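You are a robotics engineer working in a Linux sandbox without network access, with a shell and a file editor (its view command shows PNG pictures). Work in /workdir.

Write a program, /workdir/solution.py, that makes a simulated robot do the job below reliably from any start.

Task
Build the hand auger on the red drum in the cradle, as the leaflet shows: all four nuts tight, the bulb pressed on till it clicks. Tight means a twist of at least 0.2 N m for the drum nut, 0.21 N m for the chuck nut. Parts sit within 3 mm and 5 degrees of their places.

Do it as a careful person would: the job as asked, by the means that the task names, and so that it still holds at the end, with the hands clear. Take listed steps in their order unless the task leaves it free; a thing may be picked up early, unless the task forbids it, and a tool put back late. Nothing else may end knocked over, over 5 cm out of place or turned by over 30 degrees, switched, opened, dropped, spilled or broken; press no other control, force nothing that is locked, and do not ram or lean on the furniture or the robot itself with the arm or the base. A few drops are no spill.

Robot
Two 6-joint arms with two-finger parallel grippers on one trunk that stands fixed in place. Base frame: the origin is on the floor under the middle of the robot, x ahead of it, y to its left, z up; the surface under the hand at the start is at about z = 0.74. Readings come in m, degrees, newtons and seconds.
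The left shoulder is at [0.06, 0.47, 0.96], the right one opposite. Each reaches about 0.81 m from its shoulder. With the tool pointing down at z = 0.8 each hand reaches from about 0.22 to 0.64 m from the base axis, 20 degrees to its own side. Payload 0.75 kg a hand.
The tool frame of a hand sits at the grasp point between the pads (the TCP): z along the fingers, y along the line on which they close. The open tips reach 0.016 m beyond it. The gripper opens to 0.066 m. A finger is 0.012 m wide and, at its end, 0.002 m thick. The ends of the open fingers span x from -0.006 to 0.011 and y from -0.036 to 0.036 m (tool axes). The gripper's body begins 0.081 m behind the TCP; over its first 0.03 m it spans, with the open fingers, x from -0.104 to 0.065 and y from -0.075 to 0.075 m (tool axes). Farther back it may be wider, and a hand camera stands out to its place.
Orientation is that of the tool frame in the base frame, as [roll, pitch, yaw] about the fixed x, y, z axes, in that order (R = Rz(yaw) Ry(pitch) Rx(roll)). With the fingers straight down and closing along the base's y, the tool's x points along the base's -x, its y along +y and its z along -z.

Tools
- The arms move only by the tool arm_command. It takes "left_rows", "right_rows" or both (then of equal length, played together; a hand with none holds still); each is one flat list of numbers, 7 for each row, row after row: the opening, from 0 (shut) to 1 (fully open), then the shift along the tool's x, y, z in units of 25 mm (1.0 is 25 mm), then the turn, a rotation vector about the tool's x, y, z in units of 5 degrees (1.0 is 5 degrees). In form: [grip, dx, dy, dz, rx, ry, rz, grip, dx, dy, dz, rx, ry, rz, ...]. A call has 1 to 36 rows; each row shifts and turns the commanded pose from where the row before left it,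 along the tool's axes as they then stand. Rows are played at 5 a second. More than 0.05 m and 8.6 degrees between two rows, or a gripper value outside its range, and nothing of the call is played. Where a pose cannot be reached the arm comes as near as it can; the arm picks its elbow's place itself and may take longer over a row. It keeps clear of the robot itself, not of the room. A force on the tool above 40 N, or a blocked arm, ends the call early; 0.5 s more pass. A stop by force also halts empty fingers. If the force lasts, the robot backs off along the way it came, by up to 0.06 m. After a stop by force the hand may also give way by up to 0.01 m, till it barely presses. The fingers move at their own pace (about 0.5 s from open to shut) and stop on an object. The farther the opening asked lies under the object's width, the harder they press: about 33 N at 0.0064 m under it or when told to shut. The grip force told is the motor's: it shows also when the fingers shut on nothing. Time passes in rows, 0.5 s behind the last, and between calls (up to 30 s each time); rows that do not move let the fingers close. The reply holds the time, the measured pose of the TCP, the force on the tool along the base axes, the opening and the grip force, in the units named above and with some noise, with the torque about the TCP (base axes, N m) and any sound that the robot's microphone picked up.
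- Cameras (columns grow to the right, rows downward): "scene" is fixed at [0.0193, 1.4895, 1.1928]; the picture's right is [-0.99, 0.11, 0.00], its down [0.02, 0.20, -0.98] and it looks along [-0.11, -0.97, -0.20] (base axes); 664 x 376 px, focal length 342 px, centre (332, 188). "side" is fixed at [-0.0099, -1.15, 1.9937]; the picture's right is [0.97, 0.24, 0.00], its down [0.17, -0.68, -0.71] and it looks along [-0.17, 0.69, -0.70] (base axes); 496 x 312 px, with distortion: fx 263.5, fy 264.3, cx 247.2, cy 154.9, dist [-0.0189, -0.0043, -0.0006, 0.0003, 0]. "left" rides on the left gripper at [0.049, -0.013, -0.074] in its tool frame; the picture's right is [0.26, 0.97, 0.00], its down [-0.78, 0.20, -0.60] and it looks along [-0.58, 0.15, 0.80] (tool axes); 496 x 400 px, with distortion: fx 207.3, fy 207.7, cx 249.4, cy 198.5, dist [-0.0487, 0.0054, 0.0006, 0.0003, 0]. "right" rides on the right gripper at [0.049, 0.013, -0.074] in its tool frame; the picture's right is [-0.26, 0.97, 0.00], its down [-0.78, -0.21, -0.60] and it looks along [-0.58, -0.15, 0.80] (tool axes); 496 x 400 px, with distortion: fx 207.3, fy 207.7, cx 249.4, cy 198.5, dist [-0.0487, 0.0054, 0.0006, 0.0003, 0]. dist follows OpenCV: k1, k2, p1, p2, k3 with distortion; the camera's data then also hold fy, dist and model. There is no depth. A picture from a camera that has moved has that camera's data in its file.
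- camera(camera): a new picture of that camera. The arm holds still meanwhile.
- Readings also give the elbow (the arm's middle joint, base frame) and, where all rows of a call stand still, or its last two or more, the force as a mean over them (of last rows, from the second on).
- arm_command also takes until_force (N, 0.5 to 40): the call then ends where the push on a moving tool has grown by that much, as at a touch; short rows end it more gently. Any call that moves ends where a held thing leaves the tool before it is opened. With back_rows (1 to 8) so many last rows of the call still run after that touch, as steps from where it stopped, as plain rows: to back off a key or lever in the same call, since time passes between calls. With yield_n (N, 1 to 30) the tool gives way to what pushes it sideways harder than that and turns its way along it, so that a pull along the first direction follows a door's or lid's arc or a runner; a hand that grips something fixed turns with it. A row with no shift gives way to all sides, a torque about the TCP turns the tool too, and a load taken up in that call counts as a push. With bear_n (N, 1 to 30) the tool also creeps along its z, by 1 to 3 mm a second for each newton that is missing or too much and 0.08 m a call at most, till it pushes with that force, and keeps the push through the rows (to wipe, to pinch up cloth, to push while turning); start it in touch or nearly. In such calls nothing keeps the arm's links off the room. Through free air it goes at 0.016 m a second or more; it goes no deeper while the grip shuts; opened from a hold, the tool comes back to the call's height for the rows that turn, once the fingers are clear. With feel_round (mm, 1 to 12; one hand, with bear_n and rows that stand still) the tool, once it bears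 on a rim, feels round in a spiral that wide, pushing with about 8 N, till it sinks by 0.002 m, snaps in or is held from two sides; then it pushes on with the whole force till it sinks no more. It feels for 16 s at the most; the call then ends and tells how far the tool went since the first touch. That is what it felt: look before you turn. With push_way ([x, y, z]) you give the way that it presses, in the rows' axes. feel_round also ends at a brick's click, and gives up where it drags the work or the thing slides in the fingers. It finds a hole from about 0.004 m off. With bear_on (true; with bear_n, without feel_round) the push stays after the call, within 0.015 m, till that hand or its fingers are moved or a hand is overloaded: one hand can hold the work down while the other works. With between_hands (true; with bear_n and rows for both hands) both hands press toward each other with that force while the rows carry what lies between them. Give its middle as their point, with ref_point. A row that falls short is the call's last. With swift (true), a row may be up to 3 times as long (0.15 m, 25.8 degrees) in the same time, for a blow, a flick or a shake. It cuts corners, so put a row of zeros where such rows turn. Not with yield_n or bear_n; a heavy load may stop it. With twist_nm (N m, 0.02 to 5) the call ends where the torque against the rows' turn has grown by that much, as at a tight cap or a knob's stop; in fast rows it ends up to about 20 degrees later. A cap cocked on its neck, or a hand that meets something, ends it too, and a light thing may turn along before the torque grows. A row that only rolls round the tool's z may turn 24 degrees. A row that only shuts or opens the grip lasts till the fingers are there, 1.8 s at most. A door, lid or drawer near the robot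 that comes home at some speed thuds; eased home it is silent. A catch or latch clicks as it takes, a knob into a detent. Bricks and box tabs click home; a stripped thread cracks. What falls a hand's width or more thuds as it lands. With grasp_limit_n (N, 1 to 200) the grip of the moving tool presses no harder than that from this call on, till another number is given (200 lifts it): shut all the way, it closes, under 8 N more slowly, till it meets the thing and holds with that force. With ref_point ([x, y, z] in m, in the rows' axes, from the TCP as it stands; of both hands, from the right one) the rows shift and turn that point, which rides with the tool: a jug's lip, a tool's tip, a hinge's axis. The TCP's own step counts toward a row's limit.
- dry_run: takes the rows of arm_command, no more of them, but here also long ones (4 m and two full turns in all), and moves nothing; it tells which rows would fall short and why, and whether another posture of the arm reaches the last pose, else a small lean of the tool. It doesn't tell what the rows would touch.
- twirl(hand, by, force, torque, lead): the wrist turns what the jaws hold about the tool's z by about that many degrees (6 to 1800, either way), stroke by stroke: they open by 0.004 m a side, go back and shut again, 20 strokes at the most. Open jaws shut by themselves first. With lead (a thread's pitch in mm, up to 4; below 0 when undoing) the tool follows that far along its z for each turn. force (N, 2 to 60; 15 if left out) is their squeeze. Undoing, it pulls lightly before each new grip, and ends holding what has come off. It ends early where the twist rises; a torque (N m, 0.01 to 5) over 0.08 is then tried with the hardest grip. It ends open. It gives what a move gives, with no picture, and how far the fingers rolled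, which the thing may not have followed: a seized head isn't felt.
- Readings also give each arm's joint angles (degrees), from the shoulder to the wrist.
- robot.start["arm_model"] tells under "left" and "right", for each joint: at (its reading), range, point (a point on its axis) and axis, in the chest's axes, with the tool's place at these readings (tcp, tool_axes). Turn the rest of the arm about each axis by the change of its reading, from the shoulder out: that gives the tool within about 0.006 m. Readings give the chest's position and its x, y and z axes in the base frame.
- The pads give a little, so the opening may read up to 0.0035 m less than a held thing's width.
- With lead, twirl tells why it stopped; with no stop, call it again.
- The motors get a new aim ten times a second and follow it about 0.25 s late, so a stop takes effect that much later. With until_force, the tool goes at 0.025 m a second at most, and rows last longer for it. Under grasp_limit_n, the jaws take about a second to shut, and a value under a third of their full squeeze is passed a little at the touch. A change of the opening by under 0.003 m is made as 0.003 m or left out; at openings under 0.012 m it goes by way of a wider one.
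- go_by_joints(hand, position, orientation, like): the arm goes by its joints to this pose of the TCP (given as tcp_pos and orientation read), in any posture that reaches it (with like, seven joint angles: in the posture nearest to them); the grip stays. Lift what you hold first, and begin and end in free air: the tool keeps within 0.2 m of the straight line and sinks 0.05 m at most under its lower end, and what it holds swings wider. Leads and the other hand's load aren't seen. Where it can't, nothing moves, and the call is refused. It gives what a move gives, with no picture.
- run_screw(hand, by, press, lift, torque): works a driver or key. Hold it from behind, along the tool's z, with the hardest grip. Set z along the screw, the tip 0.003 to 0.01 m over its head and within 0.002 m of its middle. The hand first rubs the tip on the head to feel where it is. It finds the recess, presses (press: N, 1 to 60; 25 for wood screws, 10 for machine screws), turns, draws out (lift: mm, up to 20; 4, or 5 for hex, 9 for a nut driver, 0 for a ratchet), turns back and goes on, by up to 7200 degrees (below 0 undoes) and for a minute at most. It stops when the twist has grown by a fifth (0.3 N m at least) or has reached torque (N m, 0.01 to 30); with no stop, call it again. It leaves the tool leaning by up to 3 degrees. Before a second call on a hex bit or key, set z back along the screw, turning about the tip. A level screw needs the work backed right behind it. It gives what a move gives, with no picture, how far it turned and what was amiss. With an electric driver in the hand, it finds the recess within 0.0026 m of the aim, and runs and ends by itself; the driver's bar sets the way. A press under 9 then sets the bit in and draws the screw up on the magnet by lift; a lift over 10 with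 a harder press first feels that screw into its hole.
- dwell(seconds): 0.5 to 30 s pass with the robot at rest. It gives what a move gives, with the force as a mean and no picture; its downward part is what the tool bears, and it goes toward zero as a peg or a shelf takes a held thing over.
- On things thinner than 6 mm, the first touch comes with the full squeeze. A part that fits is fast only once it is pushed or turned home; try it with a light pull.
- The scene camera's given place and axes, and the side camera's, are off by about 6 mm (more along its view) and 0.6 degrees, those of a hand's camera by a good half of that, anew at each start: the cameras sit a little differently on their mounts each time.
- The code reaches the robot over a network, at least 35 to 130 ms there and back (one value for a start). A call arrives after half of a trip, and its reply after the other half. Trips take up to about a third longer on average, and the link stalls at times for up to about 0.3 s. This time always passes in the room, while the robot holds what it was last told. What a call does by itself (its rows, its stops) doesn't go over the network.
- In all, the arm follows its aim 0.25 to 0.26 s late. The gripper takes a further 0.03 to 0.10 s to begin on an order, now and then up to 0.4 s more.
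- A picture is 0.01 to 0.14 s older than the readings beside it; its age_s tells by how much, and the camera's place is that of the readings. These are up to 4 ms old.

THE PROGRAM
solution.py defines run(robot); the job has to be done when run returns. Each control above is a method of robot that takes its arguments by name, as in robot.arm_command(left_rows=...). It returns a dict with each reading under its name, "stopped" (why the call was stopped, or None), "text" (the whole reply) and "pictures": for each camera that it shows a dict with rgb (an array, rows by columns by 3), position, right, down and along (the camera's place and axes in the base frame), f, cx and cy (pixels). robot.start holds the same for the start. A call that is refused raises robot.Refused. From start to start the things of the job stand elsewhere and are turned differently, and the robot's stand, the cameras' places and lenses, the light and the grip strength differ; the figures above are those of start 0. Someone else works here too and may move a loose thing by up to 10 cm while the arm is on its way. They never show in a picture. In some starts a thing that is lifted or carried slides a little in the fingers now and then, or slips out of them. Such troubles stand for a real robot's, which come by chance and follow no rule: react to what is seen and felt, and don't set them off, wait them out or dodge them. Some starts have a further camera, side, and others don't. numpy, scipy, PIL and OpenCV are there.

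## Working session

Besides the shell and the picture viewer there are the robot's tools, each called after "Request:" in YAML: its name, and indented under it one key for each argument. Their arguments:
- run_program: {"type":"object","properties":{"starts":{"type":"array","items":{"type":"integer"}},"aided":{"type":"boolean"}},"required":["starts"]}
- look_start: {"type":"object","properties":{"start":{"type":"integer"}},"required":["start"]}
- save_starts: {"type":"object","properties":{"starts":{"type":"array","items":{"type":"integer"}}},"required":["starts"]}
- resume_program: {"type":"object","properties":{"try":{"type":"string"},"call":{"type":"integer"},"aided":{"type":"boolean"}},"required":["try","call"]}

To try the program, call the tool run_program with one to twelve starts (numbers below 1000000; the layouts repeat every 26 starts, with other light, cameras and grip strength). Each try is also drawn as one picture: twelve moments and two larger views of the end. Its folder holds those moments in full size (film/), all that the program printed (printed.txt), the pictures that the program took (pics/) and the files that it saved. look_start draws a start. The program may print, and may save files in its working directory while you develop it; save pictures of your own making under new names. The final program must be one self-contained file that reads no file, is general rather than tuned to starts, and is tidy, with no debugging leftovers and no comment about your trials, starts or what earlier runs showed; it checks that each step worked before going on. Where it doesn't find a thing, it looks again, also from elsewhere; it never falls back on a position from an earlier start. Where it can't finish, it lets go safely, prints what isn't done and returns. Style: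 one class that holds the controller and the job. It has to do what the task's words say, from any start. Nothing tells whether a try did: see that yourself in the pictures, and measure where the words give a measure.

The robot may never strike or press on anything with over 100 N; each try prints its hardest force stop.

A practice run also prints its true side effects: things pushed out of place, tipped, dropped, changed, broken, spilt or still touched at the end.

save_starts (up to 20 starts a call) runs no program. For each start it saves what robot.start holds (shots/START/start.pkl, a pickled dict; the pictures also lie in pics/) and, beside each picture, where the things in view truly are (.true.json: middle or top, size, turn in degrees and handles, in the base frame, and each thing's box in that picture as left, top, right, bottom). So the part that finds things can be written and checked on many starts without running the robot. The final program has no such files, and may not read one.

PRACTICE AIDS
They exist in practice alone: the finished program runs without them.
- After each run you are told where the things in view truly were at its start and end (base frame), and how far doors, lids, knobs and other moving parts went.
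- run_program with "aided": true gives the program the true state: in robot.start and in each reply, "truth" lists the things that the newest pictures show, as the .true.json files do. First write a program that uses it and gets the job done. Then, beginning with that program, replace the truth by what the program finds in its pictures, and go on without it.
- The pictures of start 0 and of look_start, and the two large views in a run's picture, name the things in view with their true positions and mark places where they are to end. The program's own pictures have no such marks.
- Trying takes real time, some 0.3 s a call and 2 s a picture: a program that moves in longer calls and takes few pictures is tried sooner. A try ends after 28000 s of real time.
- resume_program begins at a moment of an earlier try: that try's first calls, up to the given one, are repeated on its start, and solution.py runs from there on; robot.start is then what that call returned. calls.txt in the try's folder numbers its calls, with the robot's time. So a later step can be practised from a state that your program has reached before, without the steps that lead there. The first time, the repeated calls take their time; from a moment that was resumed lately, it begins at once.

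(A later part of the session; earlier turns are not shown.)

```bash
cd /workdir; cat dev/geo.py dev/kin.py dev/hand.py
```

```text
from itertools import product
from types import SimpleNamespace as Bag

import cv2
import numpy as np
from scipy.ndimage import distance_transform_edt, map_coordinates
from scipy.optimize import least_squares
from scipy.spatial import ConvexHull
from scipy.spatial.transform import Rotation

MM = 0.001
UP = np.array([0.0, 0.0, 1.0])


# ---------------------------------------------------------------- frames

def unit(v):
    return v / np.maximum(np.linalg.norm(v, axis=-1, keepdims=True), 1e-12)


def turn(axis, degrees):
    """Rotation matrix about the x, y or z axis."""
    c, s = np.cos(np.radians(degrees)), np.sin(np.radians(degrees))
    if axis == 'x':
        return np.array([[1, 0, 0], [0, c, -s], [0, s, c]])
    if axis == 'y':
        return np.array([[c, 0, s], [0, 1, 0], [-s, 0, c]])
    return np.array([[c, -s, 0], [s, c, 0], [0, 0, 1]])


def spin(vector):
    """Rotation matrix of a rotation vector in degrees."""
    return cv2.Rodrigues(np.radians(np.asarray(vector, float)))[0]


def spin_of(rotation):
    return np.degrees(Rotation.from_matrix(rotation).as_rotvec())


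def pose(position=(0, 0, 0), rotation=np.eye(3)):
    matrix = np.zeros(rotation.shape[:-2] + (4, 4))
    matrix[..., :3, :3], matrix[..., :3, 3], matrix[..., 3, 3] = rotation, position, 1
    return matrix


def inverse(matrix):
    return pose(-matrix[:3, :3].T @ matrix[:3, 3], matrix[:3, :3].T)


def carry(matrix, points):
    return np.asarray(points) @ matrix[:3, :3].T + matrix[:3, 3]


def nudged(matrix, change):
    """A pose shifted (m) and turned (degrees) about its own origin, along the outer axes."""
    return pose(matrix[:3, 3] + change[:3], spin(change[3:6]) @ matrix[:3, :3])


def wrap(degrees, period=360):
    return (degrees + period / 2) % period - period / 2


def heading(v):
    return np.degrees(np.arctan2(v[1], v[0]))


def polar(radius, degrees, z=0.0):
    return np.array([radius * np.cos(np.radians(degrees)), radius * np.sin(np.radians(degrees)), z])


# ---------------------------------------------------------------- solids

def lathe(outline, at=(0, 0, 0)):
    """A solid of revolution about z from a closed (radius, height) outline in mm."""
    return Bag(outline=np.array(outline, float) * MM, at=np.array(at, float) * MM)


def hull(corners):
    """A convex solid from its corners in mm."""
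    points = np.array(corners, float) * MM
    convex = ConvexHull(points)
    edges = []
    for face, (simplex, neighbours) in enumerate(zip(convex.simplices, convex.neighbors)):
        for k, other in enumerate(neighbours):
            if other > face and convex.equations[face, :3] @ convex.equations[other, :3] < 0.995:
                edges.append((*points[np.delete(simplex, k)], convex.equations[face, :3], convex.equations[other, :3]))
    return Bag(outline=None, planes=np.unique(convex.equations.round(7), axis=0), edges=np.array(edges), points=points)


def wire(*lines):
    """Bare straight edges between corners in mm, which hide nothing."""
    return Bag(outline=None, planes=None, lines=np.array(lines, float) * MM)


def placed(shape, place):
    """The solids of an upright shape, moved to a place."""
    return [hull(carry(place, solid.points) / MM) if solid.outline is None else Bag(outline=solid.outline, at=carry(place, solid.at))
            for solid in shape]


def cast(shape, origin, rays):
    """Distance along each unit ray to the first surface of a shape (a list of solids)."""
    nearest = np.full(len(rays), np.inf)
    with np.errstate(all='ignore'):
        for solid in shape:
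            if solid.outline is None and solid.planes is None:
                continue
            if solid.outline is None:
                slope = rays @ solid.planes[:, :3].T
                t = -(solid.planes[:, :3] @ origin + solid.planes[:, 3]) / slope
                enter, leave = np.where(slope < 0, t, 0).max(1), np.where(slope >= 0, t, np.inf).min(1)
                nearest = np.minimum(nearest, np.where((enter < leave) & (enter > 0), enter, np.inf))
                continue
            o = origin - solid.at
            a, b, c = (rays[:, :2] ** 2).sum(1), rays[:, :2] @ o[:2], o[:2] @ o[:2]
            for (r0, z0), (r1, z1) in zip(solid.outline, np.roll(solid.outline, -1, 0)):
                if z0 == z1:
                    t = (z0 - o[2]) / rays[:, 2]
                    square = a * t * t + 2 * b * t + c
                    hits = [(t, (square - r0 * r0) * (square - r1 * r1) <= 0)]
                elif r0 or r1:
                    k = (r1 - r0) / (z1 - z0)
                    u, v = k * rays[:, 2], r0 + k * (o[2] - z0)
                    root = np.sqrt((b - u * v) ** 2 - (a - u * u) * (c - v * v))
                    both = [(u * v - b + s * root) / (a - u * u) for s in (-1, 1)]
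                    hits = [(t, (o[2] + t * rays[:, 2] - z0) * (o[2] + t * rays[:, 2] - z1) <= 0) for t in both]
                else:
                    continue
                for t, valid in hits:
                    nearest = np.where(valid & (t > 0) & (t < nearest), t, nearest)
    return nearest


def edge_points(shape, eye, spacing):
    """Points and tangents on the creases and limbs of a shape as it is seen from the eye; a soft crease has a short tangent."""
    points, tangents = [], []

    def line(a, b):
        count = int(np.linalg.norm(np.cross(b - a, unit(a - eye))) / spacing + 0.5)
        if count:
            points.append(a + np.outer((np.arange(count) + 0.5) / count, b - a))
            tangents.append(np.tile(unit(b - a), (count, 1)))

    for solid in shape:
        if solid.outline is None and solid.planes is None:
            for a, b in solid.lines:
                line(a, b)
            continue
        if solid.outline is None:
            for a, b, one, two in solid.edges:
                facing = one @ (eye - a), two @ (eye - a)
                if max(facing) > 0 and (min(facing) < 0 or one @ two < 0.6):
                    line(a, b)
            continue
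        o = eye - solid.at
        sides = unit(np.roll(solid.outline, -1, 0) - solid.outline)
        for (r0, z0), (r1, z1), bend in zip(solid.outline, np.roll(solid.outline, -1, 0), (sides * np.roll(sides, 1, 0)).sum(1)):
            if r0:
                angles = np.linspace(0, 2 * np.pi, max(10, int(2 * np.pi * r0 / spacing)), endpoint=False)
                ring = np.c_[np.cos(angles), np.sin(angles), 0 * angles]
                points.append(solid.at + r0 * ring + z0 * UP)
                tangents.append(np.cross(UP, ring) * (1 if bend < 0.85 else 0.1))
            if z1 > z0 and (r0 or r1):
                cosine = (r0 + (r1 - r0) / (z1 - z0) * (o[2] - z0)) / max(np.hypot(o[0], o[1]), 1e-9)
                for side in (-1, 1) if abs(cosine) < 1 else ():
                    angle = heading(o) + side * np.degrees(np.arccos(cosine))
                    line(solid.at + polar(r0, angle, z0), solid.at + polar(r1, angle, z1))
    return np.vstack(points), np.vstack(tangents)


# ---------------------------------------------------------------- pictures

def make_view(picture):
    """A picture with its lens and its camera's pose as read."""
    rotation = Rotation.from_matrix(np.array([picture['right'], picture['down'], picture['along']]).T).as_matrix()
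    return Bag(rgb=np.asarray(picture['rgb']).astype(np.float32), pose=pose(picture['position'], rotation),
               focal=np.array([picture['f'], picture.get('fy', picture['f'])]),
               centre=np.array([picture['cx'], picture['cy']]), dist=np.array(picture.get('dist', np.zeros(5)), float))


def distort(view, xy):
    k1, k2, p1, p2, k3 = view.dist
    x, y = xy[..., 0], xy[..., 1]
    r = np.minimum(x * x + y * y, 4)
    scale = 1 + r * (k1 + r * (k2 + r * k3))
    return np.stack([x * scale + 2 * p1 * x * y + p2 * (r + 2 * x * x), y * scale + 2 * p2 * x * y + p1 * (r + 2 * y * y)], -1)


def project(view, points):
    """Pixels of points that are given in the camera's frame."""
    return distort(view, points[..., :2] / np.maximum(points[..., 2:], 1e-4)) * view.focal + view.centre - 0.5


def rays_of(view, pixels):
    wanted = (np.asarray(pixels, float) + 0.5 - view.centre) / view.focal
    xy = wanted
    for _ in range(6):
        xy = xy + wanted - distort(view, xy)
    return unit(np.concatenate([xy, np.ones_like(xy[..., :1])], -1))


def sample(image, pixels):
    flat = np.asarray(pixels, np.float32).reshape(len(pixels), -1, 2)
    values = cv2.remap(image, flat, None, cv2.INTER_LINEAR, borderMode=cv2.BORDER_REPLICATE)
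    return values.reshape(pixels.shape[:-1] + image.shape[2:])


def depth_of(things, rays):
    """Distance to the nearest of some (shape, pose in the camera's frame) along each ray."""
    depth = np.full(len(rays), np.inf)
    for shape, place in things:
        depth = np.minimum(depth, cast(shape, inverse(place)[:3, 3], rays @ place[:3, :3]))
    return depth


def contour(view, shape, place, screens=(), step=2.5):
    """The visible edges of a shape at a pose in the camera's frame; screens may hide some of them."""
    eye = inverse(place)[:3, 3]
    local, tangents = edge_points(shape, eye, step * np.linalg.norm(eye) / view.focal[0])
    points = carry(place, local)
    pixels = project(view, points)
    along = project(view, carry(place, local + 1e-4 * tangents)) - pixels
    normals = unit(along[:, ::-1] * [1, -1])
    reach = np.linalg.norm(points, axis=1)
    keep = (points[:, 2] > 0.01) & (pixels > 4).all(1) & (pixels < np.array(view.rgb.shape[1::-1]) - 5).all(1)
    local, pixels, normals, reach = local[keep], pixels[keep], normals[keep], reach[keep]
    sharp = np.linalg.norm(tangents[keep], axis=1) > 0.5
    offsets = np.array([-0.1, 0.1, -1.5, 1.5])
    rays = rays_of(view, pixels + offsets[:, None, None] * normals).reshape(-1, 3)
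    own = depth_of([(shape, place)], rays).reshape(4, -1) - reach
    other = depth_of(screens, rays).reshape(4, -1) - reach
    slack = 0.004 * reach + 0.3 * MM
    keep = (own[:2].max(0) > -slack) & (other.min(0) > -3 * MM)
    side = np.isinf(own[1]).astype(int) - np.isinf(own[0])
    inner = (side == 0) & np.isfinite(own).any(0)
    keep &= ~inner | np.isfinite(own).all(0) & sharp
    normals = normals * np.where(side < 0, -1, 1)[:, None]
    return Bag(local=local[keep], pixels=pixels[keep], normals=normals[keep], outer=~inner[keep])


def edge_strength(view, pixels, normals, reach):
    """Colour slope across each edge point, every half pixel within reach of it."""
    steps = np.arange(-reach - 1, reach + 1.01, 0.5)
    line = pixels[:, None] + steps[:, None] * normals[:, None]
    aside = normals[:, None, ::-1] * [1, -1]
    colours = sum(sample(view.rgb, line + k * aside) for k in (-0.9, 0, 0.9)) / 3
    slope = (colours[:, 4:] + colours[:, 3:-1] - colours[:, 1:-3] - colours[:, :-4]) / 3
    return steps[2:-2], np.linalg.norm(slope, axis=2)


def match_edges(view, edges, reach):
    """For each edge point the offset to the picture's likeliest edge, and how much to trust it."""
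    steps, strength = edge_strength(view, edges.pixels, edges.normals, np.ceil(reach) + 1)
    left, middle, right = strength[:, :-2], strength[:, 1:-1], strength[:, 2:]
    score = ((middle >= left) & (middle > right)) * middle / (middle + 25) * np.exp(-(steps[1:-1] / reach) ** 2)
    rows, best = np.arange(len(score)), score.argmax(1)
    a, b, c = left[rows, best], middle[rows, best], right[rows, best]
    offset = steps[1:-1][best] + 0.25 * (a - c) / np.minimum(a - 2 * b + c, -1e-6)
    trust = (score[rows, best] > 0) * np.clip((b - 4) / 12, 0, 1)
    return np.where(trust > 0, offset, 0), trust


def fit(layout, spread, reaches=(5, 3, 2, 1.5, 1.5), start=None):
    """Fits parameters so that modelled edges meet those in the pictures.

    layout(x) lists (view, shape, pose in the camera's frame, screens); spread is each parameter's prior deviation from zero.
    """
    spread = np.array(spread, float)
    x = np.zeros(len(spread)) if start is None else np.array(start, float)
    result = Bag(x=x, score=0.0, scores=[0.0] * len(layout(x)), covariance=np.diag(spread ** 2))
    for reach in reaches:
        items = layout(x)
        varied = [layout(x + 0.01 * spread * e) for e in np.eye(len(x))]
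        slopes, offsets, weights, scores = [], [], [], []
        for k, (view, shape, place, screens) in enumerate(items):
            edges = contour(view, shape, place, screens)
            if len(edges.local) < 3:
                scores.append(0.0)
                continue
            offset, trust = match_edges(view, edges, reach)
            moved = np.array([project(view, carry(other[k][2], edges.local)) for other in varied])
            slopes.append(((moved - edges.pixels) * edges.normals).sum(2).T / 0.01)
            offsets.append(offset)
            weights.append(trust * np.where(edges.outer, 1.0, 0.4))
            scores.append(np.average(trust * (abs(offset) < 1), weights=np.where(edges.outer, 1.0, 0.2)))
        if not slopes:
            return result
        slope, offset, weight = np.vstack(slopes), np.concatenate(offsets), np.concatenate(weights)
        step = np.zeros(len(x))
        for scale in np.array([1, 0.6, 0.4, 0.3, 0.3]) * reach:
            w = weight / (1 + ((offset - slope @ step) / scale) ** 2) ** 2
            normal = slope.T @ (slope * w[:, None]) + np.eye(len(x))
            step = np.linalg.solve(normal, slope.T @ (w * offset) - x / spread)
        x = x + step * spread
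        result = Bag(x=x, score=float(np.mean(scores)), scores=scores, covariance=np.linalg.inv(normal) * np.outer(spread, spread))
    return result


def best_shift(view, edges, reach):
    """The shift in the picture, within reach, that lays the edge points best on edges."""
    smooth = cv2.GaussianBlur(view.rgb, (0, 0), 1.0)
    dx, dy = (cv2.copyMakeBorder(cv2.Sobel(smooth, -1, k, 1 - k, scale=1 / 8), *[reach + 1] * 4, cv2.BORDER_CONSTANT) for k in (1, 0))
    total = np.zeros((2 * reach + 1,) * 2)
    for (u, v), (nx, ny), outer in zip(edges.pixels.round().astype(int) + 1, edges.normals, edges.outer):
        window = slice(v, v + 2 * reach + 1), slice(u, u + 2 * reach + 1)
        across = np.linalg.norm(dx[window] * nx + dy[window] * ny, axis=2)
        along = np.linalg.norm(dx[window] * ny - dy[window] * nx, axis=2)
        total += (1.0 if outer else 0.4) * np.maximum(across - along, 0) / (across + 8)
    v, u = np.unravel_index(total.argmax(), total.shape)
    return np.array([u, v]) - reach, total.max() / max(np.where(edges.outer, 1.0, 0.4).sum(), 1)


# ---------------------------------------------------------------- the arms

UPPER_ARM, FOREARM, HAND = np.array([0.0595, 0.0, 0.3]), 0.3, 0.1997
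LOWEST = np.array([-105, -50, 16, -170, 8, -172.0])
HIGHEST = np.array([105, 68, 145, 170, 123, 172.0])
STIFFNESS = np.array([1.9, 1.9, 3.3, 0.7, 1.1, 0.4])
FRICTION = np.array([0.28, 2.2, 1.6, 0.1, 0.24, 0.05])
IDLE_TORQUE = np.array([0, -0.6, -0.1, 0, 0, 0])
SAG = np.array([0, 2.3, 0.7, 1.0, -1.0, 0])
ONSET = np.array([0.05, 0.03, 0.2, 0.3, 0.3, 0.3])
DOWN = np.diag([-1.0, 1.0, -1.0])
OPENING = 0.066


def chain(arm, q):
    """The elbow, the wrist, the six joint axes and the tool's pose at some joint angles."""
    waist = turn('z', q[0])
    elbow = arm.shoulder + waist @ turn('y', q[1]) @ UPPER_ARM
    forearm = waist @ turn('y', q[1] + q[2]) @ turn('z', q[3])
    wrist = elbow + FOREARM * forearm[:, 2]
    tool = forearm @ turn('y', q[4]) @ turn('z', q[5])
    axes = np.array([UP, waist[:, 1], waist[:, 1], forearm[:, 2], forearm[:, 1], tool[:, 2]])
    return elbow, wrist, axes, pose(wrist + HAND * tool[:, 2], tool)


def forward(arm, q):
    return chain(arm, q)[3]


def jacobian(arm, q, point=(0, 0, 0)):
    """Shift (m) of a point of the tool and turn (degrees) of the tool for a degree of each joint."""
    elbow, wrist, axes, tool = chain(arm, q)
    levers = carry(tool, point) - np.array([arm.shoulder, arm.shoulder, elbow, wrist, wrist, wrist])
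    return np.vstack([np.radians(np.cross(axes, levers)).T, axes.T])


def backward(arm, tool):
    """Joint angles for a tool pose, or for each in a list; they are not numbers where the arm is too short."""
    x, y, z = (tool[..., :3, 3] - HAND * tool[..., :3, 2] - arm.shoulder).T
    upper, kink = np.linalg.norm(UPPER_ARM), np.arctan2(UPPER_ARM[0], UPPER_ARM[2])
    cosine = (x * x + y * y + z * z - upper ** 2 - FOREARM ** 2) / (2 * upper * FOREARM)
    bend, waist = np.arccos(np.where(abs(cosine) < 1, cosine, np.nan)), np.arctan2(y, x)
    lean = np.arctan2(np.hypot(x, y), z) - np.arctan2(FOREARM * np.sin(bend), upper + FOREARM * cosine)
    c, s, axes = np.cos(waist), np.sin(waist), tool[..., :3, :3].T
    out, aside = c * axes[:, 0] + s * axes[:, 1], c * axes[:, 1] - s * axes[:, 0]
    c, s = np.cos(lean + bend), np.sin(lean + bend)
    under, along = c * out - s * axes[:, 2], s * out + c * axes[:, 2]
    return np.degrees([waist, lean - kink, bend + kink, np.arctan2(aside[2], under[2]), np.arccos(np.clip(along[2], -1, 1)),
                       np.arctan2(along[1], -along[0])]).T


def strain(q, load=0.0):
    """How badly an arm does fine work under some load: stretched, with a straight wrist or near a joint's end."""
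    cost = np.maximum(45 - q[..., 2], 0) / 15 + np.maximum(27 - q[..., 2], 0) / 4 + load * np.maximum(60 - q[..., 2], 0) / 40
    cost = cost + np.maximum(30 - q[..., 4], 0) / 10 + abs(q[..., 3]) / 120
    cost = cost + np.maximum(abs(q) - HIGHEST + 12, 0)[..., 3:].sum(-1) / 6
    return np.where(((LOWEST < q) & (q < HIGHEST)).all(-1), cost, np.inf)


def attitude(azimuth, tilt, roll=0.0):
    """A tool that points down, leant by tilt so that its fingers point toward the azimuth, then rolled."""
    return turn('z', azimuth) @ turn('y', -tilt) @ DOWN @ turn('z', roll)


def between(a, b, share):
    change = spin_of(b[:3, :3] @ a[:3, :3].T)
    return nudged(a, share * np.r_[b[:3, 3] - a[:3, 3], change])


def apart(a, b):
    """Distance (m) and angle (degrees) between two poses."""
    cosine = (np.trace(a[:3, :3].T @ b[:3, :3]) - 1) / 2
    return np.linalg.norm(a[:3, 3] - b[:3, 3]), np.degrees(np.arccos(np.clip(cosine, -1, 1)))


# ---------------------------------------------------------------- the gripper

FINGERS = [[hull([(x, side * y, z) for x, y, z in [(-3.1, 0, 16), (6.65, 0, 16), (-3.1, 1.9, 16), (6.65, 1.9, 16),
                                                    (-27, 6.6, -50), (22, 6.6, -50), (-27, 31, -50), (20, 31, -50)]]),
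            hull([(x, side * y, z) for x, z in [(12, -24), (27, -33), (32, -42), (30, -51), (24, -75), (-22, -75), (-27, -50)]
                  for y in (1.6 - z / 10, 34)])] for side in (1, -1)]
FINGER_EDGES = [[wire([(-3.75, side * 0.13, 14.2), (-19, side * 4.4, -28)], [(-0.7, 0, 16), (4.2, 0, 16)],
                      [(7.2, side * 3.2, 13.1), (11.7, side * 13.1, -9.2)])] for side in (1, -1)]


def box_points(x, y, z, spacing):
    """Points (m) on the faces of a box whose spans are given in mm."""
    lines = [np.linspace(low, high, int(np.ceil(abs(high - low) / spacing)) + 1) for low, high in (x, y, z)]
    points = np.stack(np.meshgrid(*lines), -1).reshape(-1, 3)
    return points[((points == points.min(0)) | (points == points.max(0))).any(1)] * MM


def finger_points():
    depths = [-75, -50, -33, -20, 16]
    bounds = [(-22, -27, -21, -16.1, -3.1), (24, 32, 27, 13.9, 6.7), (9, 6.6, 4.9, 3.6, 0), (34, 34, 25, 17.9, 1.9)]
    slices = []
    for z in (16, 12, 8, 3, -2, -8, -14, -20, -27, -34, -42, -50, -62, -75):
        x0, x1, y0, y1 = (np.interp(z, depths, bound) for bound in bounds)
        slices.append(box_points((x0, x1), (y0, y1), (z, z), 6 if z > -25 else 11))
    return np.vstack(slices)


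FINGER_POINTS = finger_points()
BODY_POINTS = {side: np.vstack([box_points(*spans, 12) for spans in [
    ((-15, 33), (-75, 75), (-105, -75)), ((-40, 25), (-25, 25), (-225, -105)),
    ((-110, -40), (-21, 21), (-140, -85)), ((42, 66), (-24 * side, 0), (-92, -69))]]) for side in (1, -1)}
FOREARM_RADIUS = 0.042
HAND_BALLS = np.array([(0, 0, 0, 35), (0, 0, -45, 60), (0, 0, -90, 80), (-80, 0, -110, 45), (0, 0, -150, 50), (0, 0, -210, 50)]) * MM
PAD, NIP, TIP = np.array([[1, 0, 7], [3, 0, 12.5], [6.65, 0, 16]]) * MM
FLANK = np.array([0.4, 11.6, -6]) * MM


def hand_points(side, opening):
    finger = FINGER_POINTS + [0, opening / 2, 0]
    return np.vstack([finger, finger * [1, -1, 1], BODY_POINTS[side]])


def finger_places(mount, opening):
    """The poses of the two fingers in the hand camera's frame."""
    return [inverse(mount) @ pose([0, side * opening / 2, 0]) for side in (1, -1)]


def fit_mount(views, mount):
    """The hand camera's true pose on the tool, from pictures of the fingers at several openings, the widest first."""
    def moved(x):
        return nudged(mount, np.r_[x[:3] * MM, x[3:]])

    def layout(x):
        return [(view, shape, place, ()) for view in views
                for shape, place in zip(FINGER_EDGES, finger_places(moved(x), view.opening))]

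    wide, narrow = (cv2.GaussianBlur(view.rgb, (0, 0), 1) + 1 for view in views[:2])
    gain = np.median((narrow / wide).reshape(-1, 3), axis=0)
    change = np.minimum(4 * np.linalg.norm(narrow / gain - wide, axis=2), 100).astype(np.float32)
    tip, seen = np.array([0.002, 0, 0.016]), []
    for view, shape, place, _ in layout(np.zeros(6))[2:4]:
        shift = best_shift(Bag(rgb=cv2.merge([change] * 3)), contour(view, shape, place), 16)[0]
        seen.append(project(view, carry(place, tip)) + shift)
    spread = np.array([3, 3, 3, 0.2, 0.2, 0.2])
    rough = least_squares(lambda x: np.r_[(np.array([project(view, carry(place, tip)) for view, _, place, _ in layout(x)[2:4]])
                                           - seen).ravel(), x / spread], np.zeros(6)).x
    found = fit(layout, 2 * spread, (3, 2, 1.5, 1.2), rough)
    return moved(found.x), found.score


def hand_at(place, point, azimuth, tilt):
    """The tool's pose that has a point of the tool at a place."""
    rotation = attitude(azimuth, tilt)
    return pose(place - rotation @ point, rotation)


def nip_of(tilt):
    """The point of a leaning tool that is level with its tips and upright under the middle of what they pinch."""
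    return TIP + (5.1 - 0.135 * tilt) * MM * turn('y', tilt) @ [-1, 0, 0]


def flank_span(lean):
    """How far a leaning finger's flank reaches to either side."""
    return sorted(np.sign(lean) * min(0.67 / np.cos(np.radians(lean)), 1) * np.array([-0.011, 0.015]))


def flank_at(place, facing, lean, side):
    """The tool's pose that has a finger's outer flank upright at a place, seen from an azimuth, and leant along it."""
    normal, along = unit(np.array([0, side, 0.441])), unit(np.array([0, -0.441 * side, 1]))
    inward, down = -polar(1, facing), turn('z', facing) @ turn('x', -lean) @ -UP
    rotation = np.c_[inward, down, np.cross(inward, down)] @ np.c_[normal, along, np.cross(normal, along)].T
    return pose(place - rotation @ (FLANK * [1, side, 1]), rotation)
```

```bash
cd /workdir; cat dev/space.py dev/shapes.py dev/sight.py
```

```text
# ---------------------------------------------------------------- room

GRID_STEP, FAR = 0.004, 0.07
GRID = [np.arange(low, high, GRID_STEP, dtype=np.float32) for low, high in ((0.1, 0.86), (-0.7, 0.7), (0.736, 1.06))]
TABLE = 0.740


def bare_space():
    """Distances, up to FAR, from the robot's stand."""
    return np.repeat(np.minimum(np.maximum(GRID[0][:, None, None] - 0.165, GRID[2] - 0.9), FAR), len(GRID[1]), 1)


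def stamp(space, posts):
    """Puts upright cylinders (x, y, radius, foot, top) into a grid of distances."""
    for x, y, radius, foot, top in posts:
        spans = (x - radius, x + radius), (y - radius, y + radius), (foot, top)
        box = tuple(slice(*np.searchsorted(line, (low - FAR, high + FAR))) for line, (low, high) in zip(GRID, spans))
        xs, ys, zs = (line[part] for line, part in zip(GRID, box))
        radial, upright = np.hypot(xs[:, None, None] - x, ys[:, None] - y) - radius, np.maximum(zs - top, foot - zs)
        np.minimum(space[box], np.maximum(radial.astype(np.float32), upright.astype(np.float32)), out=space[box])
    return space


def gaps(space, points):
    """How far each point is from what stands on the table."""
    cells = (points.reshape(-1, 3) - [line[0] for line in GRID]) / GRID_STEP
    return map_coordinates(space, cells.T, order=1, mode='nearest').reshape(points.shape[:-1])


def clearance(space, places, points):
    """How far some points stay from everything, the table included, at each of some places."""
    points = points @ places[:, :3, :3].transpose(0, 2, 1) + places[:, None, :3, 3]
    return np.minimum(gaps(space, points), points[..., 2] - TABLE).min(1)


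# ---------------------------------------------------------------- the parts (mm, from the middle of each one's foot)

RIM, STUD_CIRCLE, HOVER, MARGIN = 0.803, 82.0, 0.04, 0.012
NUT_SEAT, STUD_TOP, COLLAR, SHOULDER, NECK_TOP, CABLE_TOP = 0.0043, 0.0193, 0.0547, 0.1105, 0.1259, 0.177
LUGS, HANDLE, CABLE_SLACK = (0, 120, 240), -111, {'cover': 0.6 * MM, 'collet': 0.25 * MM}
TILTS, AZIMUTHS = np.arange(-45, 141, 5), np.arange(0, 360, 5)
ATTITUDES = np.array([[attitude(azimuth, tilt) for azimuth in AZIMUTHS] for tilt in TILTS])
USUAL = np.tile(((TILTS >= 10) & (TILTS <= 70))[:, None], (2, 1, 1))


def lug(azimuth, low, high):
    outline = [(65.6, 11.7), (65.6, -11.7)] + [polar(9.7, angle)[:2] + [STUD_CIRCLE, 0] for angle in (-90, -45, 0, 45, 90)]
    return hull([turn('z', azimuth) @ [x, y, z] for x, y in outline for z in (low, high)])


def hold(height, width, pad=PAD, aside=0, out=0):
    """A way to grip a part: across a width, with a point of the pads at a height on its axis, aside from that or out along x.

    It lists the tool's poses in the part's frame, by tilt and azimuth.
    """
    points = np.array([polar(aside, azimuth + 90, height) + [out, 0, 0] for azimuth in AZIMUTHS]) * MM
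    return Bag(tools=pose(points - ATTITUDES @ pad, ATTITUDES), width=width * MM, pad=pad, aside=aside)


def misses(points, posts):
    radial = np.hypot(points[:, :1] - posts[:, 0], points[:, 1:2] - posts[:, 1]) - posts[:, 2]
    return np.maximum(radial, np.maximum(points[:, 2:] - posts[:, 4], posts[:, 3] - points[:, 2:])).min() > 0.003


def kind(name, shape, posts, holds=(), tilt=35, period=0, weight=0.0, least=0.45):
    """A kind of part.

    Posts are upright cylinders (x, y, radius, foot, top) that hold it, for keeping clear. It is built in with the first of its
    holds, best with the hand at that tilt; the others get it out of tight places. It looks the same after a turn by its period.
    A close look must rate it at least so well.
    """
    posts = np.array(posts, float) * MM
    for way in holds:
        body = np.vstack([hand_points(1, way.width + MARGIN), BODY_POINTS[-1][-60:]])
        way.load = weight
        way.clear = np.array([[bool(way.aside) or misses(carry(tool, body), posts) for tool in row[:None if period == 360 else 1]]
                              for row in way.tools])
    return Bag(name=name, shape=shape, posts=posts, holds=holds, width=holds and holds[0].width, tilt=tilt, period=period,
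               weight=weight, least=least, bulk=posts[0, 2] + 0.02 * (period == 360))


def around(radius, low, high):
    return [(*polar(STUD_CIRCLE, azimuth)[:2], radius, low, high) for azimuth in LUGS]


DRUM = kind('drum',
            [lathe([(0, -18.5), (66.9, -18.5), (66.9, 0), (64.7, 0), (64.7, -16.5), (0, -16.5)])]
            + [lug(azimuth, -5.5, 0) for azimuth in LUGS]
            + [lathe([(0, 0), (2.65, 0), (2.65, 18.6), (1.95, 19.3), (0, 19.3)], polar(STUD_CIRCLE, azimuth)) for azimuth in LUGS],
            [(0, 0, 67, -19, 0), (0, 0, 57, -63, -19)] + around(11, -6, 0) + around(3, 0, 19.5)
            + [(x, y, 22, -63, -19) for x in (-37, 37) for y in (-37, 37)]
            + [(x, y, 19, -63, -54) for x in (-26, 0, 26) for y in (-62, 62)], period=120)
COIL = kind('coil',
            [lathe([(38.6, 0), (59.4, 0), (61.2, 1.7), (61.2, 28.6), (59.4, 30.3), (38.6, 30.3)]),
             lathe([(0, 58), (2.6, 58), (2.6, 196), (0, 196)])],
            [(0, 0, 64, 0, 31), (0, 0, 40, 30, 42), (0, 0, 20, 30, 54), (0, 0, 3.2, 0, 196)],
            [hold(175, 5.2)], tilt=25, weight=5.2, least=0.38)
CABLE = COIL.shape[1:]
COVER = kind('cover',
             [lathe([(0, 0), (67, 0), (67, 15.3), (18.5, 50.3), (18.5, 54.7), (12.1, 54.7), (12.1, 110.5), (9.6, 110.5),
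                     (9.6, 125.9), (4, 125.9), (4, 90), (0, 90)])]
             + [lug(azimuth, 0, 4.3) for azimuth in LUGS]
             + [lathe([(0, 4.3), (3.4, 4.3), (3.4, 4.31), (0, 4.31)], polar(STUD_CIRCLE, azimuth)) for azimuth in LUGS],
             [(0, 0, radius, 0, 15.3 + 0.72 * (68.5 - radius)) for radius in (67, 64, 61, 57, 53, 48, 43, 37, 31, 24)]
             + [(0, 0, 18.5, 0, 55), (0, 0, 12.1, 0, 111), (0, 0, 9.6, 0, 126)] + around(10, 0, 4.5),
             [hold(97, 24.2)], tilt=45, period=120, weight=1.0)
RING = kind('ring', [lathe([(12.7, 0), (21, 0), (21, 8.3), (12.7, 8.3)])], [(0, 0, 21, 0, 8.5)],
            [hold(6.5, 42, NIP), hold(7, 8.3, NIP, 16.8), hold(7, 8.3, NIP, -16.8)], tilt=45)
GRIP = kind('grip',
            [lathe([(12.9, 0), (19.1, 0), (19.1, 45), (12.9, 45)]),
             hull([(x, side * y, z) for x, low, high in ((16.5, 11.6, 42.4), (114.5, 0, 25.7)) for side in (1, -1)
                   for y, z in ((11.3, low + 1.5), (11.3, high - 1.5), (9.8, low), (9.8, high))])],
            [(0, 0, 19.3, 0, 45.5)] + [(x, 0, 13, 13 - 0.13 * x, 46 - 0.16 * x) for x in range(26, 110, 10)],
            [hold(28, 38.2), hold(25, 22.6, out=55), hold(18, 22.6, out=95)], tilt=42, period=360, weight=0.8)
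COLLET = kind('collet', [lathe([(3.2, 0), (7.9, 0), (7.9, 9.3), (6.4, 14), (3.2, 14)])], [(0, 0, 8, 0, 14)],
              [hold(7, 15.8, NIP)], tilt=40)
NUT = kind('nut', [lathe([(3.2, 0), (6.4, 0), (6.4, 5.7), (11.6, 5.7), (12.45, 6.5), (12.45, 14.1), (11.6, 15), (3.2, 15)])],
           [(0, 0, 12.5, 5.7, 15), (0, 0, 6.5, 0, 6)], [hold(13, 24.9, NIP)])
CHUCK = kind('chuck', [lathe([(3.8, 0), (15.1, 0), (16, 0.9), (16, 28.8), (8.9, 35.9), (3.8, 35.9)])],
             [(0, 0, 16, 0, 31), (0, 0, 12, 0, 36)], [hold(19, 32), hold(25, 32, NIP)], tilt=40, least=0.3)
BULB = kind('bulb', [lathe([(0, 0), (6.7, 0), (6.7, 12.7), (5.3, 12.7), (9, 22), (11.5, 30), (10.4, 38), (5.4, 45.1), (0, 45.1)])],
            [(0, 0, 12, 20, 47), (0, 0, 7, 0, 20)], [hold(30, 23), hold(32, 23, NIP)], tilt=40, least=0.33)


def upright(place):
    return place[2, 2] > 0.95


def post_points(posts):
    return np.array([[x, y, 0] + polar(radius, angle, z) for x, y, radius, foot, top in posts for angle in range(0, 360, 20)
                     for z in np.linspace(foot, top, 2 + int((top - foot) / 0.02))])


def posts_of(kind, place):
    """The posts that hold a part at a place."""
    if upright(place):
        middles = carry(place, kind.posts[:, :3] * [1, 1, 0])
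        return np.c_[middles[:, :2], kind.posts[:, 2], kind.posts[:, 3:] + place[2, 3]]
    points = carry(place, post_points(kind.posts))
    middle = points[:, :2].mean(0)
    return np.array([[*middle, np.linalg.norm(points[:, :2] - middle, axis=1).max(), TABLE, points[:, 2].max()]])


def step(kind, seat, low, entry, level=0.0):
    """A part's seat in the drum's frame, and the level at which it meets the first tight place.

    It is let go between its seat and low above that, and comes in with its foot at entry.
    """
    return Bag(kind=kind, seat=seat, low=low, high=entry - seat[2, 3], level=level)


STEPS = [step(COIL, pose(-UP * 0.019), 0, 0.036), step(COVER, pose(), 0, 0.195),
         *[step(NUT, pose(polar(STUD_CIRCLE * MM, azimuth, NUT_SEAT)), 0.007, 0.04) for azimuth in LUGS],
         step(RING, pose(UP * COLLAR), 0.035, 0.192, NECK_TOP),
         step(GRIP, pose(UP * (COLLAR + 0.0083), turn('z', HANDLE)), 0.02, 0.192, NECK_TOP),
         step(COLLET, pose(UP * NECK_TOP), 0, 0.192, CABLE_TOP), step(CHUCK, pose(UP * SHOULDER), 0.008, 0.192, CABLE_TOP - 0.03),
         step(BULB, pose(UP * (CABLE_TOP - 0.0085)), 0, 0.196)]


def aimed(view, place, shift):
    """A pose swung about the camera so that it moves by some pixels in the picture."""
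    middle = place[:3, 3]
    axis = np.cross(unit(middle), rays_of(view, project(view, middle) + shift))
    return pose(rotation=spin(np.degrees(axis))) @ place


def edge_score(view, edges):
    if edges.outer.sum() < 8:
        return 0.0
    offset, trust = match_edges(view, edges, 2)
    return (trust * (abs(offset) < 1.5))[edges.outer].mean()


def sight(view, shape, place, reach, yaws=(0,)):
    """A large thing's pose in the camera's frame, from a guess that may be off by reach pixels and by one of some yaws."""
    edges = contour(view, shape, place, view.screens, 5)
    if len(edges.local) < 20:
        return Bag(score=0.0)
    place = aimed(view, place, best_shift(view, edges, reach)[0])
    spread = [0.01, 0.01, 0.015, 4, 4, 4]
    for reaches in ((6, 4), (4, 3, 2, 1.5, 1.5)):
        turned = [place @ pose(rotation=turn('z', yaw)) for yaw in yaws]
        place = max(turned, key=lambda guess: edge_score(view, contour(view, shape, guess, view.screens, 4)))
        found = fit(lambda x: [(view, shape, nudged(place, x), view.screens)], spread, reaches)
        found.place = place = nudged(place, found.x)
    return found
```

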